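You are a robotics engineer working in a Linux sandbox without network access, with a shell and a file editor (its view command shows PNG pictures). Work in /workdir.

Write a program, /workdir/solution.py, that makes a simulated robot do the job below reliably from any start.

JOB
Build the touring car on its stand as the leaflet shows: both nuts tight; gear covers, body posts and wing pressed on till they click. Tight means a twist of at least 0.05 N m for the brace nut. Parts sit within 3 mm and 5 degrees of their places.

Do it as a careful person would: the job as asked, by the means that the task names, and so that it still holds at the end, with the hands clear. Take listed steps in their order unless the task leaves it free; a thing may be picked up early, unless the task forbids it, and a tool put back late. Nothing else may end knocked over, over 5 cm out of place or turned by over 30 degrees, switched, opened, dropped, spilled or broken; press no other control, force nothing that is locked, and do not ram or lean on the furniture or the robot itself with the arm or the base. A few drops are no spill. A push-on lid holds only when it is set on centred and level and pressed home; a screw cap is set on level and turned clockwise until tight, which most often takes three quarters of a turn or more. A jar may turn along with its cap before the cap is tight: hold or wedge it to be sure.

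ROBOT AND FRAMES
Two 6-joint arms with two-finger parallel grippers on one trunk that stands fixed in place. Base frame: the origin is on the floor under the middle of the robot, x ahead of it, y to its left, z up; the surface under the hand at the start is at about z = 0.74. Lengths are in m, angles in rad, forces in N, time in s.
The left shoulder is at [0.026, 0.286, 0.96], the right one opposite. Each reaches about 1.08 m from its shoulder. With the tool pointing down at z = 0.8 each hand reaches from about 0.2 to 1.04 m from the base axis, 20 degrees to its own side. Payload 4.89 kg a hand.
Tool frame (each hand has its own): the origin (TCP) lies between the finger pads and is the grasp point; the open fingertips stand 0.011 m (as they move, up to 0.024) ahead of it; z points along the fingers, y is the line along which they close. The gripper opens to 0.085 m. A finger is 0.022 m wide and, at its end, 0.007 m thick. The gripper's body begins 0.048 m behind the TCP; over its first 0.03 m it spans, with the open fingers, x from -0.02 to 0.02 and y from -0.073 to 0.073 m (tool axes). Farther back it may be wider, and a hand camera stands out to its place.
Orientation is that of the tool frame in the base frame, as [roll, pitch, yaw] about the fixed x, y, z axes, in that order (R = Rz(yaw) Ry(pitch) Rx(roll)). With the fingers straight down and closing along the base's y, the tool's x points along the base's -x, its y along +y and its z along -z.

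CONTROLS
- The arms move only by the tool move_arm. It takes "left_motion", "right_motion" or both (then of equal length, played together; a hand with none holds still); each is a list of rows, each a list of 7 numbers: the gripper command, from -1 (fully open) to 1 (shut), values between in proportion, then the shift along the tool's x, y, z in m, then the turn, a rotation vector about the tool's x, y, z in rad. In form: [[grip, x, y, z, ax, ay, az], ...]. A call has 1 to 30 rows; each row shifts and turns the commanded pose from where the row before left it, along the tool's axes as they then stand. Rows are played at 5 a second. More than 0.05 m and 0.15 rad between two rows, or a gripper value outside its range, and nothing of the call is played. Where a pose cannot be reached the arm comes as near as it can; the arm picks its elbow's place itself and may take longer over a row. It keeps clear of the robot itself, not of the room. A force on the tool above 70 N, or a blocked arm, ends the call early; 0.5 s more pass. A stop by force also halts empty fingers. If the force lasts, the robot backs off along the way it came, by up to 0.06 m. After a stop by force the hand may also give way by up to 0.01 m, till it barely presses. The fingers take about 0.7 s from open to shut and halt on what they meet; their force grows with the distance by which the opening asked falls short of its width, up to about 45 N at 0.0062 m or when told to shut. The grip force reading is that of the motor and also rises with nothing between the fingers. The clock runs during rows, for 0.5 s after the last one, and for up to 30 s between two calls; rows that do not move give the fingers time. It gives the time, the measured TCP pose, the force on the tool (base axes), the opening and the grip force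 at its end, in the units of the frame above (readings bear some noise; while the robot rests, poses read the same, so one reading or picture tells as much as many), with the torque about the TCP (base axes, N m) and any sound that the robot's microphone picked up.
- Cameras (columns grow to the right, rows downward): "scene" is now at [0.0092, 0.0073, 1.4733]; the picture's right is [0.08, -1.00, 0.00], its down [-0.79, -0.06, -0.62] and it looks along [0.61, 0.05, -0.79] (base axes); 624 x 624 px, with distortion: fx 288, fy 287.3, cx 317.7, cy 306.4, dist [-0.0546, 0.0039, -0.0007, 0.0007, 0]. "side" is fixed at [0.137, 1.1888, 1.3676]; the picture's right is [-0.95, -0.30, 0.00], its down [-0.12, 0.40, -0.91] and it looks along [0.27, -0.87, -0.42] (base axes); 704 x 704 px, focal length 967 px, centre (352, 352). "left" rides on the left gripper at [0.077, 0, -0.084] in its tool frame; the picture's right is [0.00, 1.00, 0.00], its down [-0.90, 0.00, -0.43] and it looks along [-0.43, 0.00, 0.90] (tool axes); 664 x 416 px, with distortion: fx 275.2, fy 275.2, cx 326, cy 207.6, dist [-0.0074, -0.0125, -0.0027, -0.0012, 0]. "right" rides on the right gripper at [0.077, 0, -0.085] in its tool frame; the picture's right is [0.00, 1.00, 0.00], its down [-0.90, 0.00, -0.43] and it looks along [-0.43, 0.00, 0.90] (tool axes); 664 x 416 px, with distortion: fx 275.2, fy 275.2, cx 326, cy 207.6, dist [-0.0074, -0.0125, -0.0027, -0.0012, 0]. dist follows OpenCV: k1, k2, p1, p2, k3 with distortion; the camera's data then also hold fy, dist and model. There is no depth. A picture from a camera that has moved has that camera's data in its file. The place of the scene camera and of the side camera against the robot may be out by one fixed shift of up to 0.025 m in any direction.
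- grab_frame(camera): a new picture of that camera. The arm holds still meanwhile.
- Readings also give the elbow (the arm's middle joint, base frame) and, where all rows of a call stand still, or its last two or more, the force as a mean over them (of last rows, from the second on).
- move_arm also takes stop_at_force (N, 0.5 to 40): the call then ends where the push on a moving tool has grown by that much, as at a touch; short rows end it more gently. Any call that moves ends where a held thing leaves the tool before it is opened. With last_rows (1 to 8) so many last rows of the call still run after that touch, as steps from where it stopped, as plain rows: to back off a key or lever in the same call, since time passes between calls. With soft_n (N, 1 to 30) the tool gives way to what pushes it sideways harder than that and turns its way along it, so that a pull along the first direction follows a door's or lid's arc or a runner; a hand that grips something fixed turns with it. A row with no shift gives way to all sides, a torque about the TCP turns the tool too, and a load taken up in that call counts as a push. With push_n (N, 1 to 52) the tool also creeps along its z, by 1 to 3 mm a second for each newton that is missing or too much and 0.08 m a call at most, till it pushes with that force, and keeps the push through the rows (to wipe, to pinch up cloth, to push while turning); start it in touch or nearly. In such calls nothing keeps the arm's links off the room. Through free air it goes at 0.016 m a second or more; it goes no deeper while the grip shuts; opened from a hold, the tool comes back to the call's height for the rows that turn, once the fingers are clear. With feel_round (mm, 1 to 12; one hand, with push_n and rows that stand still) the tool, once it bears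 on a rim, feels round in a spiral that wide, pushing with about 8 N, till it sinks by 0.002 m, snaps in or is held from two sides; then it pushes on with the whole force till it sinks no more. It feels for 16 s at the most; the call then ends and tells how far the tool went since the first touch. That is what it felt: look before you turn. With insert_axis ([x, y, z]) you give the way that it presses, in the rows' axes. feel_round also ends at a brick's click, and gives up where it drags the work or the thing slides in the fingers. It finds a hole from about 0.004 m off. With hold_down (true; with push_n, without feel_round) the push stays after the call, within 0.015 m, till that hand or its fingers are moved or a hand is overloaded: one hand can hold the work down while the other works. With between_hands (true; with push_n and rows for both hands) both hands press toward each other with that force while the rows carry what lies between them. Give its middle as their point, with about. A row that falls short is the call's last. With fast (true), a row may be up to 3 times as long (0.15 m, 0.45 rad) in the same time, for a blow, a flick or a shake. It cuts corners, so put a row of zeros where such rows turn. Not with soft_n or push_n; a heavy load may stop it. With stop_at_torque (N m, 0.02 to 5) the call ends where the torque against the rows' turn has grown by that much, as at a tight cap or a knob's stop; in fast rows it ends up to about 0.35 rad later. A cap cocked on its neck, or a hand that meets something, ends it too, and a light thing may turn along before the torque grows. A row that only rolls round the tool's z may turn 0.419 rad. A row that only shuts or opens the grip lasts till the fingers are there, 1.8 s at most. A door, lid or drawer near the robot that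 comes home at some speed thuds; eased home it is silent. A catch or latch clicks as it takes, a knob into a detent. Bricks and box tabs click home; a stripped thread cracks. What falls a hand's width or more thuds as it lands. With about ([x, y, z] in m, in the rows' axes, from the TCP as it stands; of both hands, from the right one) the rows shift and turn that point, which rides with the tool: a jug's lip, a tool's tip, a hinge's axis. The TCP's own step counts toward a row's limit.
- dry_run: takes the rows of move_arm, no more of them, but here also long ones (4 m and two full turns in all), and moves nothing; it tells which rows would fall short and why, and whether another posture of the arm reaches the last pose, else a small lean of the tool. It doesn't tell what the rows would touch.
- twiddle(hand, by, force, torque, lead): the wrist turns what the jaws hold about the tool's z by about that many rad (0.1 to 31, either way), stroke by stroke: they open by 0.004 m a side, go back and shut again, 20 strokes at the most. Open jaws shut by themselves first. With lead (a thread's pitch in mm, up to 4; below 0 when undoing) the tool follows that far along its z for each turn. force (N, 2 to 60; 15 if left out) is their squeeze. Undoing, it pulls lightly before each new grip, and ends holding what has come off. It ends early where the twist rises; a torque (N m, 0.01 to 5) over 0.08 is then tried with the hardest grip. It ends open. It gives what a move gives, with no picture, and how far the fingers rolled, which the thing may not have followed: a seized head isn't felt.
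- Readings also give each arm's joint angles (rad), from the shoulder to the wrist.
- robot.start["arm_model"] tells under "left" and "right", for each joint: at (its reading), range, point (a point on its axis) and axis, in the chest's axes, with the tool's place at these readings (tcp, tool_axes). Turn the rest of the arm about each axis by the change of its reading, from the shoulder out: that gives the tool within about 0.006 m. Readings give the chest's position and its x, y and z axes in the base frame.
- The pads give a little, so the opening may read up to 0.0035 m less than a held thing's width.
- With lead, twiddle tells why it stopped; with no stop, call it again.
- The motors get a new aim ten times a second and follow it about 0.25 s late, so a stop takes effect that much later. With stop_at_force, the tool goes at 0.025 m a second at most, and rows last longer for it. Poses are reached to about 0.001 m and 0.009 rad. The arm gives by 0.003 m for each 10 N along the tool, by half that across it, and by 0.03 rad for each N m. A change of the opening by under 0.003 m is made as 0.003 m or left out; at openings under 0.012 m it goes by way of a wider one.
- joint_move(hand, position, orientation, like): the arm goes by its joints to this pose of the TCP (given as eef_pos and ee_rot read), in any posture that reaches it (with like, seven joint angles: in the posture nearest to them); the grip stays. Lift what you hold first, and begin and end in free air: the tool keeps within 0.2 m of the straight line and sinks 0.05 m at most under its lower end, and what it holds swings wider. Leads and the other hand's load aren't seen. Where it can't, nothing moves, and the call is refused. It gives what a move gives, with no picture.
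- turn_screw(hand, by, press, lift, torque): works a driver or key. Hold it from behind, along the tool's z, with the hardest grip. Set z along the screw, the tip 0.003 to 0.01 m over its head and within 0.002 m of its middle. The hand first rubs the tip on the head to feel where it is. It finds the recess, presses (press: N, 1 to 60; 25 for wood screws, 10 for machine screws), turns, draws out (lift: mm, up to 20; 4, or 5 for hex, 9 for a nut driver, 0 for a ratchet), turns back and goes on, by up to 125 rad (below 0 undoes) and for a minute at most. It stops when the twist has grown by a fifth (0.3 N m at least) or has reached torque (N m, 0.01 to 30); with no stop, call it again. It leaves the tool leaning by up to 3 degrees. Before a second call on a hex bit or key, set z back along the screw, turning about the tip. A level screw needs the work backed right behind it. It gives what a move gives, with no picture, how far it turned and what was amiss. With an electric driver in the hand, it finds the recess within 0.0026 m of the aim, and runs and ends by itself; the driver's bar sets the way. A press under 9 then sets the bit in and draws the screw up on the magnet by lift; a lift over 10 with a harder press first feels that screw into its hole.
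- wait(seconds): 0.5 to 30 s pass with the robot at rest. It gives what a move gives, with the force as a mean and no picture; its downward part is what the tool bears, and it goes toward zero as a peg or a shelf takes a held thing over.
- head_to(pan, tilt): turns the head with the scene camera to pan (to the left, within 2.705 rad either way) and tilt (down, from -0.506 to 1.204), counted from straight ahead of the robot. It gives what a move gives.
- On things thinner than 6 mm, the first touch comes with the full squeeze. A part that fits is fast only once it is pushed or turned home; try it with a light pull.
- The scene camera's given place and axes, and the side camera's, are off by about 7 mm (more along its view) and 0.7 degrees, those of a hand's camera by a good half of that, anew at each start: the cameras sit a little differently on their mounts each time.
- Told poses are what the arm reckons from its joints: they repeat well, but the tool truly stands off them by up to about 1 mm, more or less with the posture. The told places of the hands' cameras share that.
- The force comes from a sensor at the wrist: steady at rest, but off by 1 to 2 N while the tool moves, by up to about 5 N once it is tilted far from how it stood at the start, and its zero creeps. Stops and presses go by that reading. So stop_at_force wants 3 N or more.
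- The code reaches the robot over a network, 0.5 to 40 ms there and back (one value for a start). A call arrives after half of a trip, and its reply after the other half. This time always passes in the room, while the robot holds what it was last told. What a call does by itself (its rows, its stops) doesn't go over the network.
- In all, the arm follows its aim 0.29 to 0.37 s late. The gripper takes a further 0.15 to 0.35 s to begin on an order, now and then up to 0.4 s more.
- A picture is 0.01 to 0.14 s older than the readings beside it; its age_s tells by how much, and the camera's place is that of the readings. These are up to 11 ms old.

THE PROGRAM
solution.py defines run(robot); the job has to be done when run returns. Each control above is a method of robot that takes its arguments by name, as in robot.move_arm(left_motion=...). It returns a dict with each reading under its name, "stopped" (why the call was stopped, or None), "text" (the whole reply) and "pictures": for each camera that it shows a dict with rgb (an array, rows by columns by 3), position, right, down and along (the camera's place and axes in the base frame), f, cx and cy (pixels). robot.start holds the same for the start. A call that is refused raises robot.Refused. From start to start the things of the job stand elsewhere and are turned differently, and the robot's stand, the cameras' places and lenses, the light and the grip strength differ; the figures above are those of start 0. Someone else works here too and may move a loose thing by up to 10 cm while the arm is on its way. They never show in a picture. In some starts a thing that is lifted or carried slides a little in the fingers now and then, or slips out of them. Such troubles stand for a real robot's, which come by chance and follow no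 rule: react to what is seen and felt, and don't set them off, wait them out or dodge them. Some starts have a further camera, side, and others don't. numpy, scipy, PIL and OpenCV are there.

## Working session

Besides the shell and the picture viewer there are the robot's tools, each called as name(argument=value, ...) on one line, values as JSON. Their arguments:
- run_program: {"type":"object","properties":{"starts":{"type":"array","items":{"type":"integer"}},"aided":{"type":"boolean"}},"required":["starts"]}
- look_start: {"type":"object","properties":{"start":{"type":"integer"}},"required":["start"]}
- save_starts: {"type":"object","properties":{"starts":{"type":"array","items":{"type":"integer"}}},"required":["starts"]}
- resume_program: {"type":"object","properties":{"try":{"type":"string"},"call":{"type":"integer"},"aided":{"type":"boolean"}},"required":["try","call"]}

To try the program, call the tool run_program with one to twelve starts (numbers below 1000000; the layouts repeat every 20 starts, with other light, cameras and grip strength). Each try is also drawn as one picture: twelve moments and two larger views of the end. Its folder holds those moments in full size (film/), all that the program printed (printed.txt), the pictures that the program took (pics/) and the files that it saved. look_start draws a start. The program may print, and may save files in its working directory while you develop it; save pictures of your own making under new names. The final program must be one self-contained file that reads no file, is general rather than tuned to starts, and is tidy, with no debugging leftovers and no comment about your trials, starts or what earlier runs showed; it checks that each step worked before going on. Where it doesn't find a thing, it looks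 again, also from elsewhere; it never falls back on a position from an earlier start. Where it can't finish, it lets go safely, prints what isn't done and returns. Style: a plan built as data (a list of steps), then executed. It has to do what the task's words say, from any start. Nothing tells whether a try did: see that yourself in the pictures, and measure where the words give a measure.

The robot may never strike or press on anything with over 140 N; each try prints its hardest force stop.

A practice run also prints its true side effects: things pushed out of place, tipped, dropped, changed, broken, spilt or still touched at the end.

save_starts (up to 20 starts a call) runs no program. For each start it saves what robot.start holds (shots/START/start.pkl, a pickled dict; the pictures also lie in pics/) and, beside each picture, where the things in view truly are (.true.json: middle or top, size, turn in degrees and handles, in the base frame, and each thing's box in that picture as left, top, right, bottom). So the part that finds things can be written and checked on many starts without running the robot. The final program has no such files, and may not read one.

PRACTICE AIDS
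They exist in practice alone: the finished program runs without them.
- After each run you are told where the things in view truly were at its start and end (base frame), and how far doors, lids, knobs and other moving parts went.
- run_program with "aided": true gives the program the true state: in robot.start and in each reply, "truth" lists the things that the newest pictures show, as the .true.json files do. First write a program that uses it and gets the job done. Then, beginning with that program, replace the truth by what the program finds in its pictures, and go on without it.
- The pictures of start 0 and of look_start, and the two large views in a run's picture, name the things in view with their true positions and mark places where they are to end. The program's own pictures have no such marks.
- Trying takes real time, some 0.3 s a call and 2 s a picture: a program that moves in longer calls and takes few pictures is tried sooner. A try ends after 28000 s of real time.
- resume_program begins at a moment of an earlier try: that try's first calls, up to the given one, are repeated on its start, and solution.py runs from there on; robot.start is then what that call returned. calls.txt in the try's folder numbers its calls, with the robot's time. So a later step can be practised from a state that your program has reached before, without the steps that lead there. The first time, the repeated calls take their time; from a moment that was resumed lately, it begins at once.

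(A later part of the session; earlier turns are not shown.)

View /workdir/tmp/a.png

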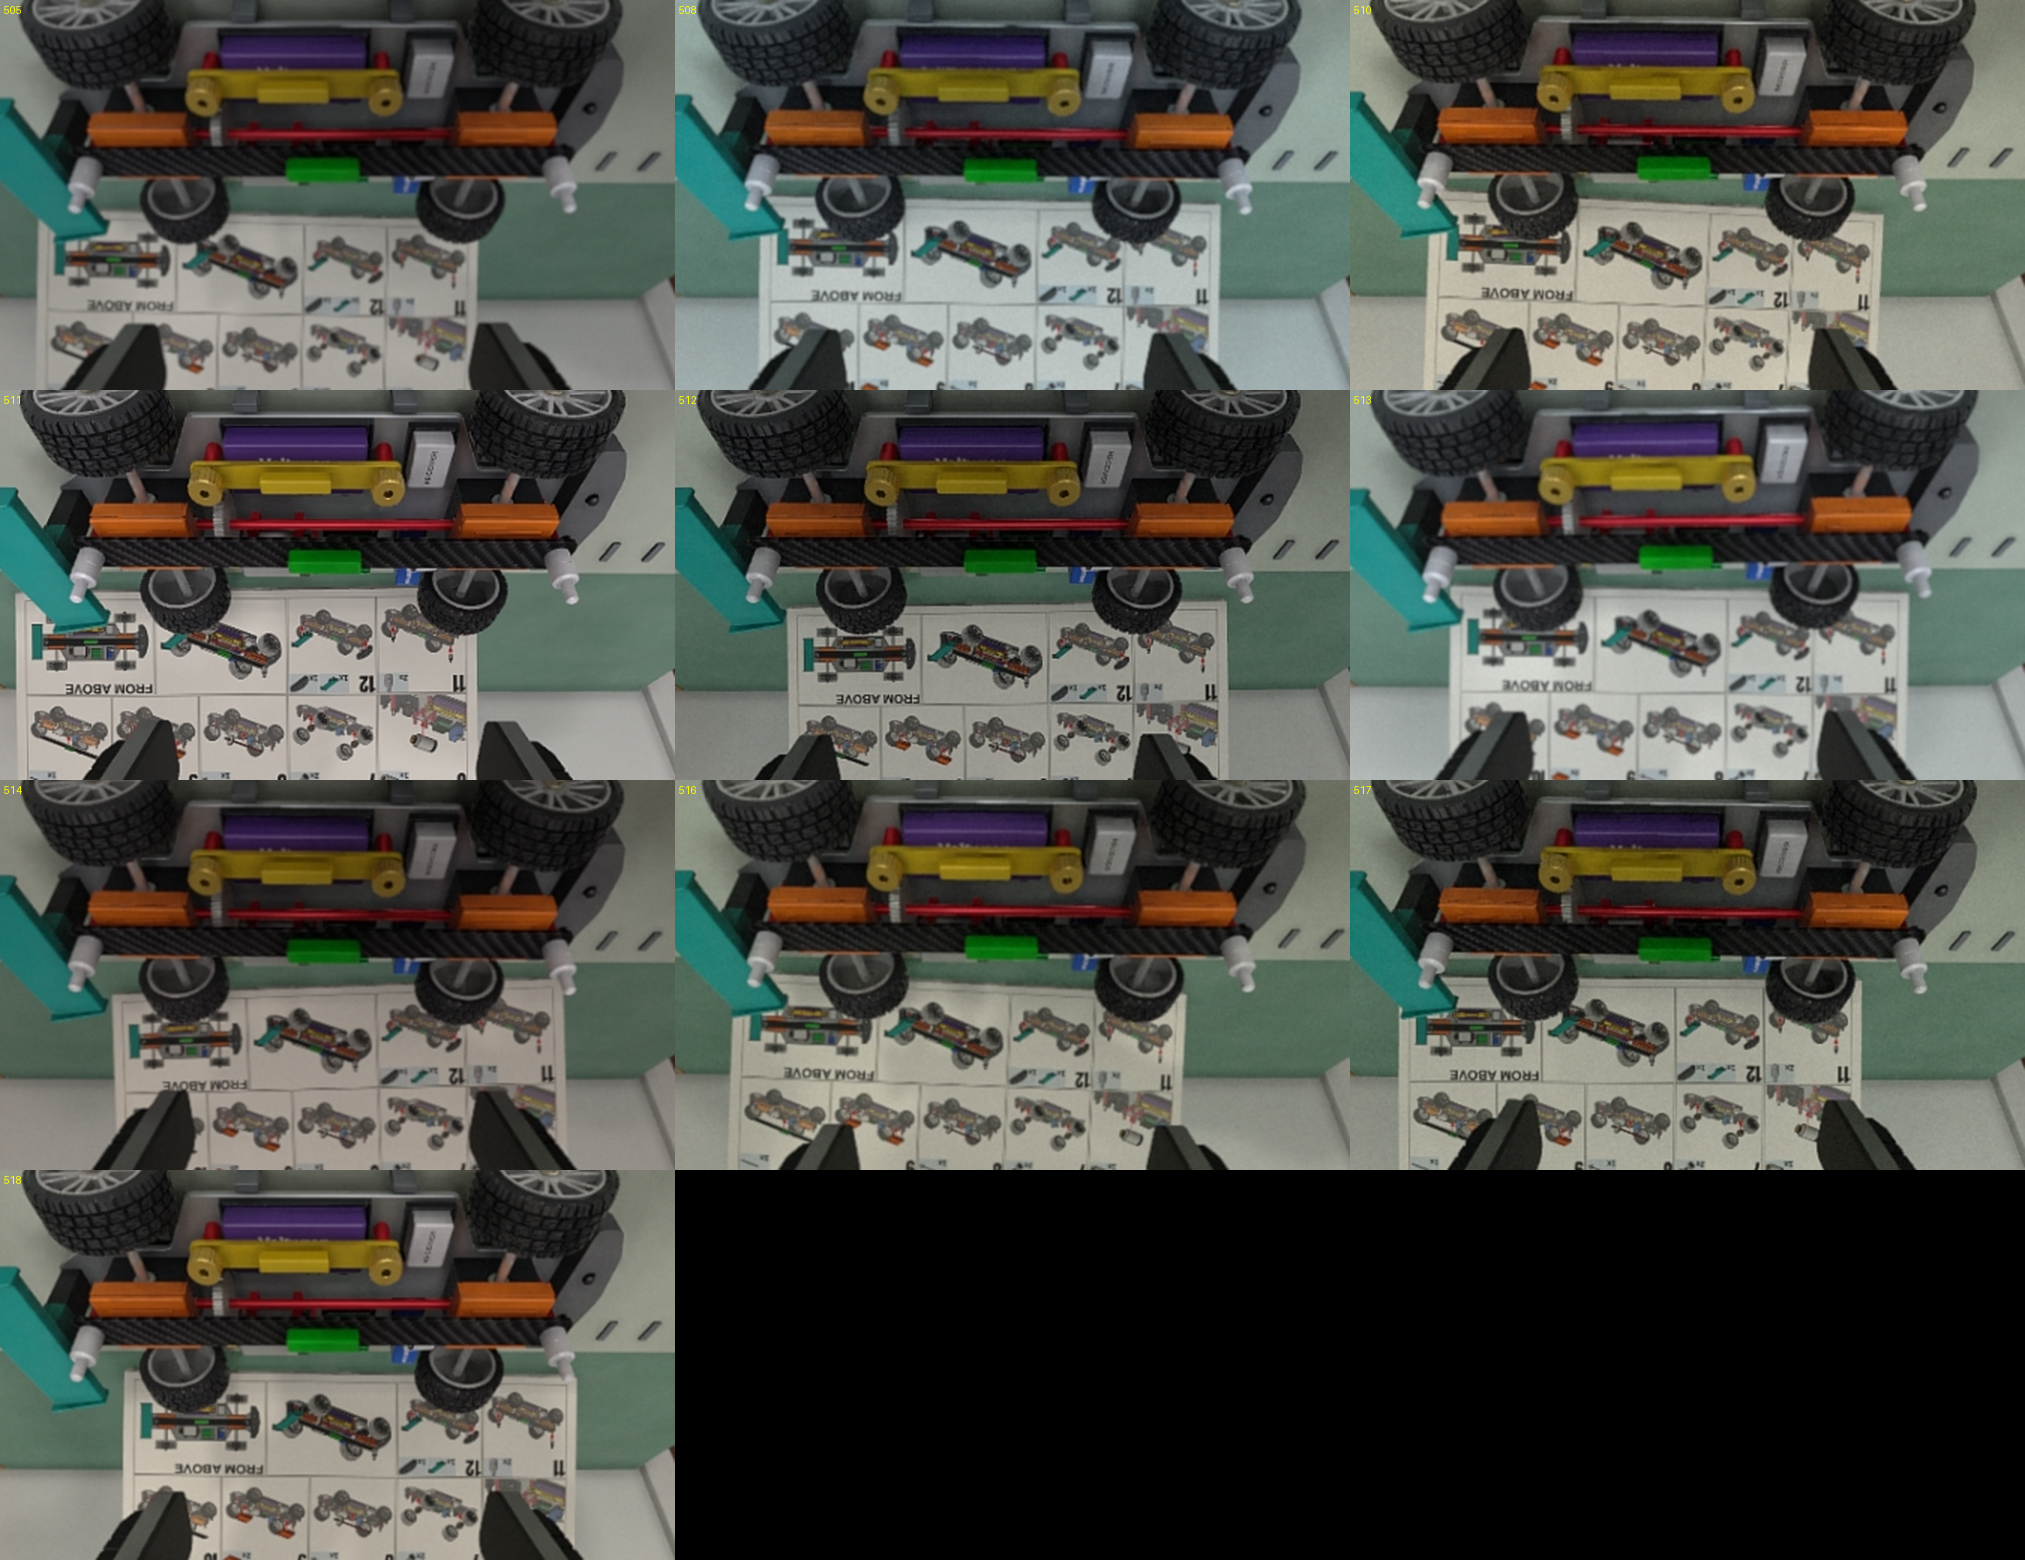

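View /workdir/runs/023_start517/film.png

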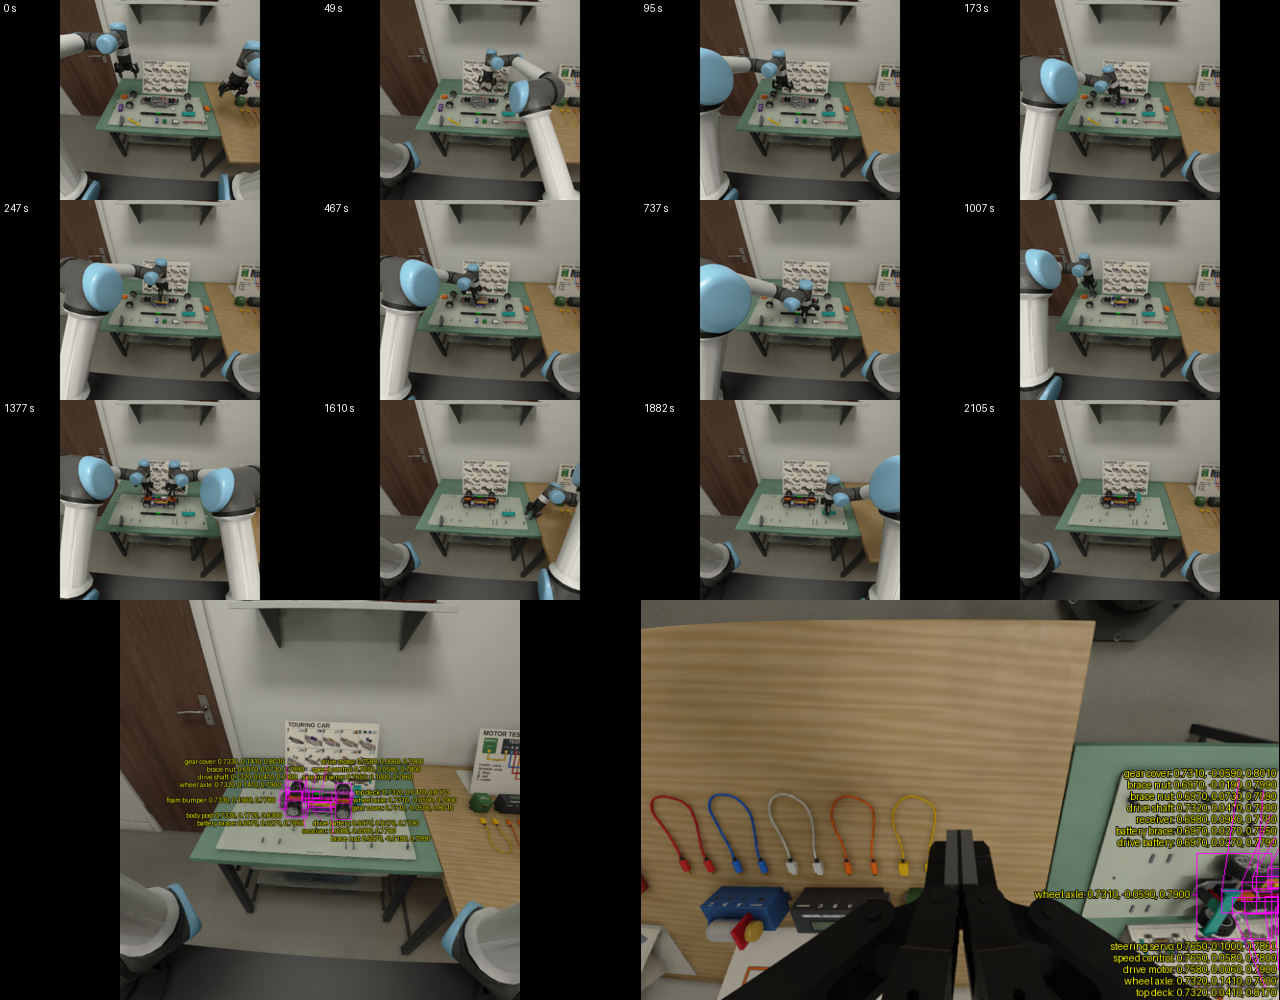

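```bash
cd /workdir && cat src/a_geom.py src/b_shapes.py
```

```text
import collections
import functools
import itertools
import math
from dataclasses import dataclass

import cv2
import numpy as np
from scipy.optimize import least_squares
from scipy.spatial import ConvexHull, KDTree
from scipy.spatial.transform import Rotation

# ---------------------------------------------------------------------------
# Poses are 4 x 4 matrices; lengths are in mm, angles in rad.
# ---------------------------------------------------------------------------

X, Y, Z = np.eye(3)
DEG = math.pi / 180


def unit(v):
    return v / np.linalg.norm(v, axis=-1, keepdims=True)


def cross(a, b):
    return np.array([a[1] * b[2] - a[2] * b[1], a[2] * b[0] - a[0] * b[2], a[0] * b[1] - a[1] * b[0]])


def turn(axis, angle):
    return cv2.Rodrigues(np.asarray(axis, float) * angle)[0]


def rotvec(rot):
    return Rotation.from_matrix(rot[:3, :3]).as_rotvec()


def pose_of(at=(0, 0, 0), rot=None):
    pose = np.eye(4)
    pose[:3, 3] = at
    if rot is not None:
        pose[:3, :3] = rot
    return pose


def inverse(pose):
    return pose_of(-pose[:3, :3].T @ pose[:3, 3], pose[:3, :3].T)


def moved(pose, points):
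    return np.asarray(points, float) @ pose[:3, :3].T + pose[:3, 3]


def shifted(pose, by):
    return pose_of(pose[:3, 3] + by, pose[:3, :3])


def nudged(pose, step):
    """The pose after a shift step[:3] and a turn step[3:], both in its own axes."""
    return pose @ pose_of(step[:3], turn(step[3:], 1.0))


def offset(start, end):
    """The step that nudges start onto end."""
    between = inverse(start) @ end
    return np.r_[between[:3, 3], rotvec(between)]


def heading(pose):
    return math.atan2(pose[1, 0], pose[0, 0])


def angle_between(a, b):
    return math.atan2(math.hypot(*cross(a, b)), np.dot(a, b))


def swing(a, b):
    """The least rotation that takes direction a to direction b."""
    axis = np.cross(a, b)
    if np.linalg.norm(axis) < 1e-9:
        axis = np.cross(a, X if abs(a[0]) < 0.9 else Y)
    return turn(unit(axis), angle_between(a, b))


# ---------------------------------------------------------------------------
# Shapes: unions of convex solids
# ---------------------------------------------------------------------------

@dataclass
class Solid:
    corners: np.ndarray
    colour: str
    traced: bool = True  # its edges show well in pictures


def box(xs, ys, zs, colour, traced=True):
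    return Solid(np.array(list(itertools.product(xs, ys, zs)), float), colour, traced)


def prism(outline, axis, span, colour, traced=True):
    """A convex outline drawn out along axis 0, 1 or 2."""
    return Solid(np.array([np.insert(np.array(p, float), axis, s) for p in outline for s in span]), colour, traced)


def rod(axis, centre, profile, colour, traced=True):
    """A turned solid; profile lists (place along the axis, diameter)."""
    sides = 24 if max(d for _, d in profile) > 9 else 16
    angles = np.arange(sides) * 2 * math.pi / sides
    ring = np.c_[np.cos(angles), np.sin(angles)] / (1 + math.cos(math.pi / sides))
    return Solid(np.vstack([np.insert(ring * d + centre, axis, s, axis=1) for s, d in profile]), colour, traced)


def mirrored(solids, axis):
    flip = 1 - 2 * np.eye(3)[axis]
    return solids + [Solid(s.corners * flip, s.colour, s.traced) for s in solids]


def squashed(shape, frame, factor):
    """The shape, shrunk by the factor along the y axis of the frame."""
    squash = frame @ np.diag([1, factor, 1, 1]) @ inverse(frame)
    return Shape([Solid(moved(squash, s.corners), s.colour, s.traced) for s in shape.solids])


def within(points, low, high):
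    inside = (points > low) & (points < high)
    return points[inside[:, 0] & inside[:, 1] & inside[:, 2]]


def faces_and_edges(corners):
    """The face planes of a convex solid and its edges (two ends, two faces)."""
    hull = ConvexHull(corners)
    same = np.abs(hull.equations[:, None] - hull.equations[None]).max(axis=2) < 1e-6
    first, face = np.unique(same.argmax(axis=1), return_inverse=True)
    edges = [(*corners[np.delete(hull.simplices[i], k)], face[i], face[j])
             for i, around in enumerate(hull.neighbors) for k, j in enumerate(around) if face[i] < face[j]]
    return hull.equations[first], edges


class Shape:
    """Convex solids with sample points along their edges, which are rounded by the fillet; marks are the rims
    of holes in a face."""

    def __init__(self, solids, marks=(), spacing=1.5, fillet=0.45):
        self.solids, self.marks = solids, marks
        self.corners = np.vstack([s.corners for s in solids])
        ends = np.cumsum([0] + [len(s.corners) for s in solids])
        self.spans = [slice(a, b) for a, b in zip(ends, ends[1:])]
        self.low, self.high = self.corners.min(axis=0), self.corners.max(axis=0)
        self.middle = (self.low + self.high) / 2
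        self.radius = np.linalg.norm(self.corners - self.middle, axis=1).max()
        planes, samples, self.first_plane = [], [], []
        for k, solid in enumerate(solids):
            faces, edges = faces_and_edges(solid.corners)
            self.first_plane.append(len(planes))
            for a, b, i, j in edges if solid.traced else ():
                length = np.linalg.norm(b - a)
                count = max(1, round(length / spacing))
                shared = [*(b - a) / length, *faces[i, :3], *faces[j, :3], k, len(planes) + i, len(planes) + j]
                samples += [[*point, *shared] for point in a + np.outer((np.arange(count) + 0.5) / count, b - a)]
            planes += list(faces)
        self.planes = np.array(planes)
        self.faces = np.split(self.planes, self.first_plane[1:])
        self.centres = np.array([s.corners.mean(axis=0) for s in solids])
        self.radii = np.array([np.linalg.norm(s.corners - c, axis=1).max() for s, c in zip(solids, self.centres)])
        self.bounds = np.array([(s.corners.min(axis=0), s.corners.max(axis=0)) for s in solids])
        samples = np.array(samples).reshape(-1, 15)
        samples = samples[~self._seams(samples)]
        for centre, normal, diameter in marks:
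            frame = swing(Z, np.array(normal, float))
            rim = [np.r_[centre + frame @ [math.cos(a), math.sin(a), 0] * diameter / 2,
                         frame @ [-math.sin(a), math.cos(a), 0], normal, np.zeros(3), -1, -1, -1]
                   for a in np.arange(0, 2 * math.pi, spacing / diameter)]
            samples = np.vstack([samples, rim])
        self.points, self.tangents, self.normals_a, self.normals_b = np.split(samples[:, :12], 4, axis=1)
        self.outline = np.vstack([self.corners, self.points])
        self.owner = samples[:, 12].astype(int)  #dbg
        self.plane_ids = samples[:, 13:].astype(int)  #dbg
        cosines = np.einsum('ij,ij->i', self.normals_a, self.normals_b)
        self.rounded = cosines > math.cos(24 * DEG)
        inset = (np.sqrt(2 / (1 + cosines.clip(-0.3))) - 1) * self.normals_b.any(axis=1)
        self.traces = self.points - fillet * inset[:, None] * unit(self.normals_a + self.normals_b)

    def _seams(self, samples):
        """Which samples lie where one face runs on flush into another of the same colour."""
        points, tangents, first, second = np.split(samples[:, :12], 4, axis=1)
        colours = np.array([s.colour for s in self.solids])
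        alike = colours[samples[:, 12].astype(int)][:, None] == colours[None]
        seam = self.distances(points).min(axis=1, initial=1) < -0.05
        for normal, other in ((first, second), (second, first)):
            onward = np.cross(tangents, normal)
            onward *= np.sign(np.einsum('ij,ij->i', onward, other))[:, None]
            under = (self.distances(points + 0.2 * onward - 0.03 * normal) < 0) & alike
            over = self.distances(points + 0.2 * onward + 0.03 * normal) < 0
            seam |= under.any(axis=1) & ~over.any(axis=1)
        return seam

    def distances(self, points):
        """A lower bound of the signed distance from each point to each solid."""
        return np.maximum.reduceat(points @ self.planes[:, :3].T + self.planes[:, 3], self.first_plane, axis=1)

    def nearest(self, points, limit):
        """The least of these distances, or the limit."""
        points = within(points, self.low - limit, self.high + limit)
        least = limit
        if len(points):
            close = (self.bounds[:, 0] < points.max(axis=0) + limit) & (self.bounds[:, 1] > points.min(axis=0) - limit)
            for k in np.flatnonzero(close.all(axis=1)):
                near = within(points, self.bounds[k, 0] - limit, self.bounds[k, 1] + limit)
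                if len(near):
                    least = min(least, (self.faces[k][:, :3] @ near.T + self.faces[k][:, 3:]).max(axis=0).min())
        return least

    def hides(self, eye, points, slack=0.4):
        """Which points lie behind a solid as seen from the eye."""
        rays, to_solids = points - eye, self.centres - eye
        lengths = np.linalg.norm(rays, axis=1)
        cones = np.sqrt(np.maximum(np.sum(to_solids ** 2, axis=1) - self.radii ** 2, 0))
        passing = to_solids @ rays.T >= np.where(cones > 0, cones, -np.inf)[:, None] * lengths
        hidden = np.zeros(len(points), bool)
        for k in np.flatnonzero(passing.any(axis=1)):
            index, planes = np.flatnonzero(passing[k] & ~hidden), self.faces[k]
            slope = planes[:, :3] @ rays[index].T + 1e-12
            crossing = -(planes[:, :3] @ eye + planes[:, 3] + 0.02)[:, None] / slope
            enter, leave = np.where(slope < 0, crossing, 0).max(axis=0), np.where(slope > 0, crossing, 9).min(axis=0)
            hidden[index] = (enter < leave) & (enter < 1 - slack / lengths[index])
        return hidden

    def edges_seen(self, eye):
        """The indices of the samples that make an edge in a picture taken from the eye."""
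        rays = unit(self.points - eye)
        a = np.einsum('ij,ij->i', rays, self.normals_a) < 0
        b = np.einsum('ij,ij->i', rays, self.normals_b) < 0
        lengthwise = np.abs(np.einsum('ij,ij->i', rays, self.tangents)) > 0.95
        index = np.flatnonzero(np.where(self.rounded, a != b, a | b) & ~lengthwise)
        return index[~self.hides(eye, self.points[index])]


def lowest(things):
    return min(moved(pose, shape.corners)[:, 2].min() for shape, pose in things)


def highest(things):
    return max(moved(pose, shape.corners)[:, 2].max() for shape, pose in things)


def gap(shape, pose, things, limit, enough=0):
    """The least distance, up to the limit, between the shape at that pose and the things (shape, pose).
    An overlap is negative and is measured only until it is deeper than enough."""
    least, to_shape = limit, inverse(pose)
    between = to_shape @ np.array([at for _, at in things])
    middles, halves = np.array([(other.middle, other.high - other.middle) for other, _ in things]).swapaxes(0, 1)[..., None]
    apart = np.abs((between[:, :3, :3] @ middles)[..., 0] + between[:, :3, 3] - shape.middle)
    spare = apart - (np.abs(between[:, :3, :3]) @ halves)[..., 0] - (shape.high - shape.middle)
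    for k in np.flatnonzero(spare.max(axis=1) < limit):
        other = things[k][0]
        least = min(least, shape.nearest(moved(between[k], other.points), max(least, 0)))
        if least >= enough:
            least = min(least, other.nearest(moved(inverse(between[k]), shape.outline), max(least, 0)))
        if least < enough:
            break
    return least
# ---------------------------------------------------------------------------
# The kit. The car's frame lies on the mat under the chassis: x to the rear, z up.
# ---------------------------------------------------------------------------

PLATE = 22.0


def rounded(a, b, corner):
    return [(sx * (a - dx), sy * (b - dy)) for sx in (-1, 1) for sy in (-1, 1) for dx, dy in ((0, corner), (corner, 0))]


def block(a, b, top, colour, chamfer=1.5):
    """A box with a chamfer round its foot."""
    levels = ((chamfer, 0), (0, chamfer), (0, top))
    return Solid(np.array([(sx * (a - c), sy * (b - c), z) for sx in (-1, 1) for sy in (-1, 1) for c, z in levels]), colour)


def tray(x, y, length, width):
    section = ((0, 0), (0, 4.5), (1.5, 6), (2.4, 6), (2.4, 0))
    wall = lambda centre, half, side: [(centre + side * (half + out), PLATE + up) for out, up in section]
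    a, b = length / 2, width / 2
    return ([prism(wall(y, b, side), 0, (x - a - 2.4, x + a + 2.4), 'black') for side in (-1, 1)]
            + [prism(wall(x, a, side), 1, (y - b, y + b), 'black') for side in (-1, 1)])


def chassis_shape():
    plate = [prism(outline, 2, (18.4, PLATE), 'white') for outline in (
        [(sx * x, sy * y) for sx in (-1, 1) for sy in (-1, 1) for x, y in ((70.6, 54), (87.6, 22))],
        [(x, s * 22) for s in (-1, 1) for x in (-130, -87.6)],
        [(x, s * y) for s in (-1, 1) for x, y in ((-130, 22), (-142, 30), (-160, 30))],
        [(x, s * y) for s in (-1, 1) for x, y in ((87.6, 22), (140, 22), (160, 10))])]
    gearbox = mirrored([box((77, 93.5), (12.2, 17), (PLATE, 51.5), 'black'),
                        box((93.5, 106.5), (12.2, 17), (PLATE, 35.5), 'black'),
                        box((106.5, 123), (12.2, 17), (PLATE, 51.5), 'black'),
                        box((77, 80.5), (4.5, 12.2), (PLATE, 51.5), 'black')], 1)
    gearbox += [box((77, 80.5), (-4.5, 4.5), (PLATE, 37), 'black'),
                box((120, 123), (-12.2, 12.2), (PLATE, 51.5), 'black'),
                rod(2, (131, 0), [(PLATE, 9), (61.5, 9)], 'red'),
                rod(2, (131, 0), [(61.5, 5.5), (74.5, 5.5)], 'white')]
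    studs = [solid for x in (-32, 60) for solid in (rod(2, (x, -35), [(PLATE, 9), (40.3, 9)], 'red'),
                                                    rod(2, (x, -35), [(40.3, 4), (53, 4)], 'white'))]
    cradle = [box((x - 2.8, x + 2.8), ys, (PLATE, top), 'red') for x in (16, 44)
              for ys, top in (((9.1, 12.6), 44), ((12.6, 41.6), 27.5), ((41.6, 45.1), 44))]
    cradle += [box(xs, (20.1, 34.1), (PLATE, 33), 'red') for xs in ((4.5, 7.5), (52.5, 55.5))]
    ends = mirrored([rod(2, (-151.5, 16), [(PLATE, 5.6), (40, 5.6)], 'black')], 1)
    ends += [box((146.2, 157.8), (-9, 9), (PLATE, 51), 'black'), box((149.7, 154.3), (-5.7, 5.7), (51, 62), 'black')]
    trays = tray(14, -35, 73.2, 31.2) + tray(-56, -35, 21.2, 27.2) + tray(-55.3, 33, 16.4, 33.2) + tray(-16.5, 33, 31.2, 27.2)
    return Shape(plate + mirrored(gearbox, 0) + studs + cradle + ends + trays, spacing=2)


def fixture_shape():
    """What stands fixed on the mat: the stand with its pegs, and the rests and chocks for loose parts."""
    def lump(x, y, length, width, top):
        return box((x - length / 2, x + length / 2), (y - width / 2, y + width / 2), (0, top), 'grey')

    stand = [lump(40, 57.5, 12, 4, 21), lump(90, 29, 5, 5, 21)]
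    chocks = [lump(x, 70, 5, 18, 3) for x in (225.5, 259)]
    paired = mirrored(stand + chocks, 1) + [lump(90, -130, 6, 28, 8), lump(322, -20, 4, 4, 4)]
    brace_rests = [lump(x, -197, 6, 20, 8) for x in (-197.5, -133)]
    cradle = [lump(x, y, 5, width, top) for x in (114, 142) for y, width, top in ((-213.5, 3.5, 19), (-197.5, 28.5, 3), (-181.5, 3.5, 19))]
    shaft_rests = [lump(x, -198, 6, 13, 20) for x in (208, 339)]
    return Shape(mirrored(paired, 0) + brace_rests + cradle + shaft_rests + [lump(0, 0, 114, 60, 19)], spacing=2)


def holes(places, faces, diameter):
    return [((*place, z), normal, diameter) for place in places for z, normal in zip(faces, (-Z, Z))]


CHASSIS, FIXTURES = chassis_shape(), fixture_shape()
MAT = box((-365, 365), (-246, 94), (-8, 0), 'grey', traced=False)
ROOM = Shape([MAT, box((-900, 1500), (-700, 400), (-60, -8), 'green', traced=False),  # table
              prism([(122, -8), (240, 208), (340, -8)], 0, (-168, 168), 'white'),  # leaflet
              box((-900, 1500), (380, 500), (-8, 900), 'white', traced=False),  # wall
              box((-400, 400), (200, 380), (480, 900), 'grey', traced=False),  # shelf
              box((545, 1500), (-60, 380), (-8, 70), 'grey', traced=False),  # the next table's things
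              box((545, 1500), (120, 380), (70, 250), 'white', traced=False)], spacing=8)

SHAPES = dict(
    battery=Shape([block(36, 15, 19, 'purple')]),
    brace=Shape([prism(rounded(54, 7, 1.5), 2, (0, 4), 'yellow'), box((-18, 18), (-4, 4), (4, 12), 'yellow')],
                holes([(-46, 0), (46, 0)], (0, 4), 5)),
    nut=Shape([rod(2, (0, 0), [(0, 10), (3, 10)], 'brass'), rod(2, (0, 0), [(3, 16), (13, 16)], 'brass')],
              holes([(0, 0)], (0, 13), 4.2), spacing=1),
    control=Shape([box((-15, 15), (-13, 13), (0, 8.5), 'black'), box((-15, 15), (-13, 13), (8.5, 11.5), 'green')]
                  + [box((-15, 15), (y - 0.9, y + 0.9), (11.5, 20), 'green') for y in np.linspace(-11.6, 11.6, 7)]),
    servo=Shape([box((-7.5, 7.5), (-16, 16), (0, 27), 'blue'), rod(2, (0, -10), [(27, 11), (30, 11)], 'black'),
                 prism([(4, -14), (4, -6), (-15, -8), (-15, -12)], 2, (30, 32.5), 'white')]),
    receiver=Shape([block(10, 13, 16, 'white')]),
    motor=Shape([rod(0, (0, 0), [(-22, 28), (-15, 28)], 'black'), rod(0, (0, 0), [(-15, 28), (22, 28)], 'white'),
                 rod(0, (0, 0), [(22, 3), (26, 3)], 'white'), rod(0, (0, 0), [(26, 17.5), (32, 17.5)], 'brass')]),
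    axle=Shape([rod(1, (0, 0), [(-3, 25.5), (3, 25.5)], 'cream')]
               + mirrored([rod(1, (0, 0), [(3, 22), (9.5, 22), (11, 19.5)], 'cream'),
                           rod(1, (0, 0), [(11, 12), (17, 12)], 'white'), rod(1, (0, 0), [(17, 6), (58, 6)], 'white'),
                           rod(1, (0, 0), [(58, 54), (61, 60), (79, 60), (82, 54)], 'black')], 1),
               [((0, s * y, 0), (0, s * out, 0), 46) for s in (-1, 1) for y, out in ((58, -1), (82, 1))]),
    shaft=Shape([rod(0, (0, 0), [(-76, 6), (56, 6)], 'red'), rod(0, (0, 0), [(56, 36.5), (62, 36.5)], 'white'),
                 rod(0, (0, 0), [(62, 6), (76, 6)], 'red')]
                + mirrored([rod(0, (0, 0), [(76, 8), (81, 8)], 'white'),
                            rod(0, (0, 0), [(81, 10.5), (82, 10.5), (86, 6)], 'grey')], 0)),
    cover=Shape([box((-26, 26), (-20, 20), (10, 12.5), 'orange')]
                + mirrored([box((-26, 26), (17.5, 20), (0, 10), 'orange')], 1)
                + mirrored([box((23.5, 26), (-17.5, 17.5), (0, 10), 'orange')], 0)),
    deck=Shape([prism(rounded(140, 11, 3), 2, (0, 3), 'black'), box((-20, 20), (-5, 5), (3, 13), 'green')],
               holes([(-131, 0), (131, 0)], (0, 3), 6.5), spacing=2),
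    post=Shape([rod(2, (0, 0), [(0, 13), (19, 13), (20, 11)], 'white'), rod(2, (0, 0), [(20, 6.4), (32, 5.2)], 'white')],
               [((0, 0, 0), -Z, 7)], spacing=1),
    wing=Shape([box((-5.85, 5.85), (-9.4, 9.4), (0, 21), 'teal'),
                prism([(-10.3, 21.3), (-10.3, 27.8), (20, 32.2), (20, 28)], 1, (-48, 48), 'teal')]
               + mirrored([prism([(-11, 18.3), (-11, 30.4), (21.6, 36.3), (21.6, 18.3)], 1, (48, 50), 'teal')], 1)),
    bumper=Shape([prism([(-16.2, 0)] + [(x, s * y) for s in (-1, 1) for x, y in
                                        ((-12.6, 27), (-3, 44), (0, 46), (8.5, 46), (11, 43.5))], 2, (0, 16), 'grey')],
                 holes([(0, -16), (0, 16)], (0, 16), 7)),
)


def tip_reach(opening):
    """How far the fingertips stand ahead of the TCP."""
    return math.sqrt(57.5 ** 2 - (opening / 2 - 5.5) ** 2) - 33


@functools.cache
def gripper_shape(opening):
    """Fingers and palm in the tool's frame."""
    tip, pad = tip_reach(opening), opening / 2
    finger = [box((-11, 11), (pad, pad + 7.5), (tip - 37.5, tip), 'black'),
              prism([(pad + 7.5, tip - 6), (pad + 13, tip - 6), (pad + 32, tip - 43), (pad + 7.5, tip - 43)],
                    0, (-8, 8), 'black'),
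              prism([(pad, tip - 37.5), (pad + 32, tip - 41), (pad + 32, tip - 55), (42, -75), (0, -75), (0, -48)],
                    0, (-20, 20), 'black')]
    return Shape(mirrored(finger, 1), spacing=3)


WRIST_SHAPE = Shape([rod(2, (0, 0), [(-150, 90), (-104, 80), (-70, 76)], 'black'),
                     rod(2, (0, 0), [(-300, 100), (-150, 90)], 'black'),
                     box((-57, 100), (-15, 15), (-121, -84), 'black')], spacing=8)
JOINTS_SHAPE = Shape([rod(0, (0, 0), [(-50, 84), (160, 84)], 'black'), rod(1, (100, 0), [(-45, 84), (190, 84)], 'black')], spacing=8)
```

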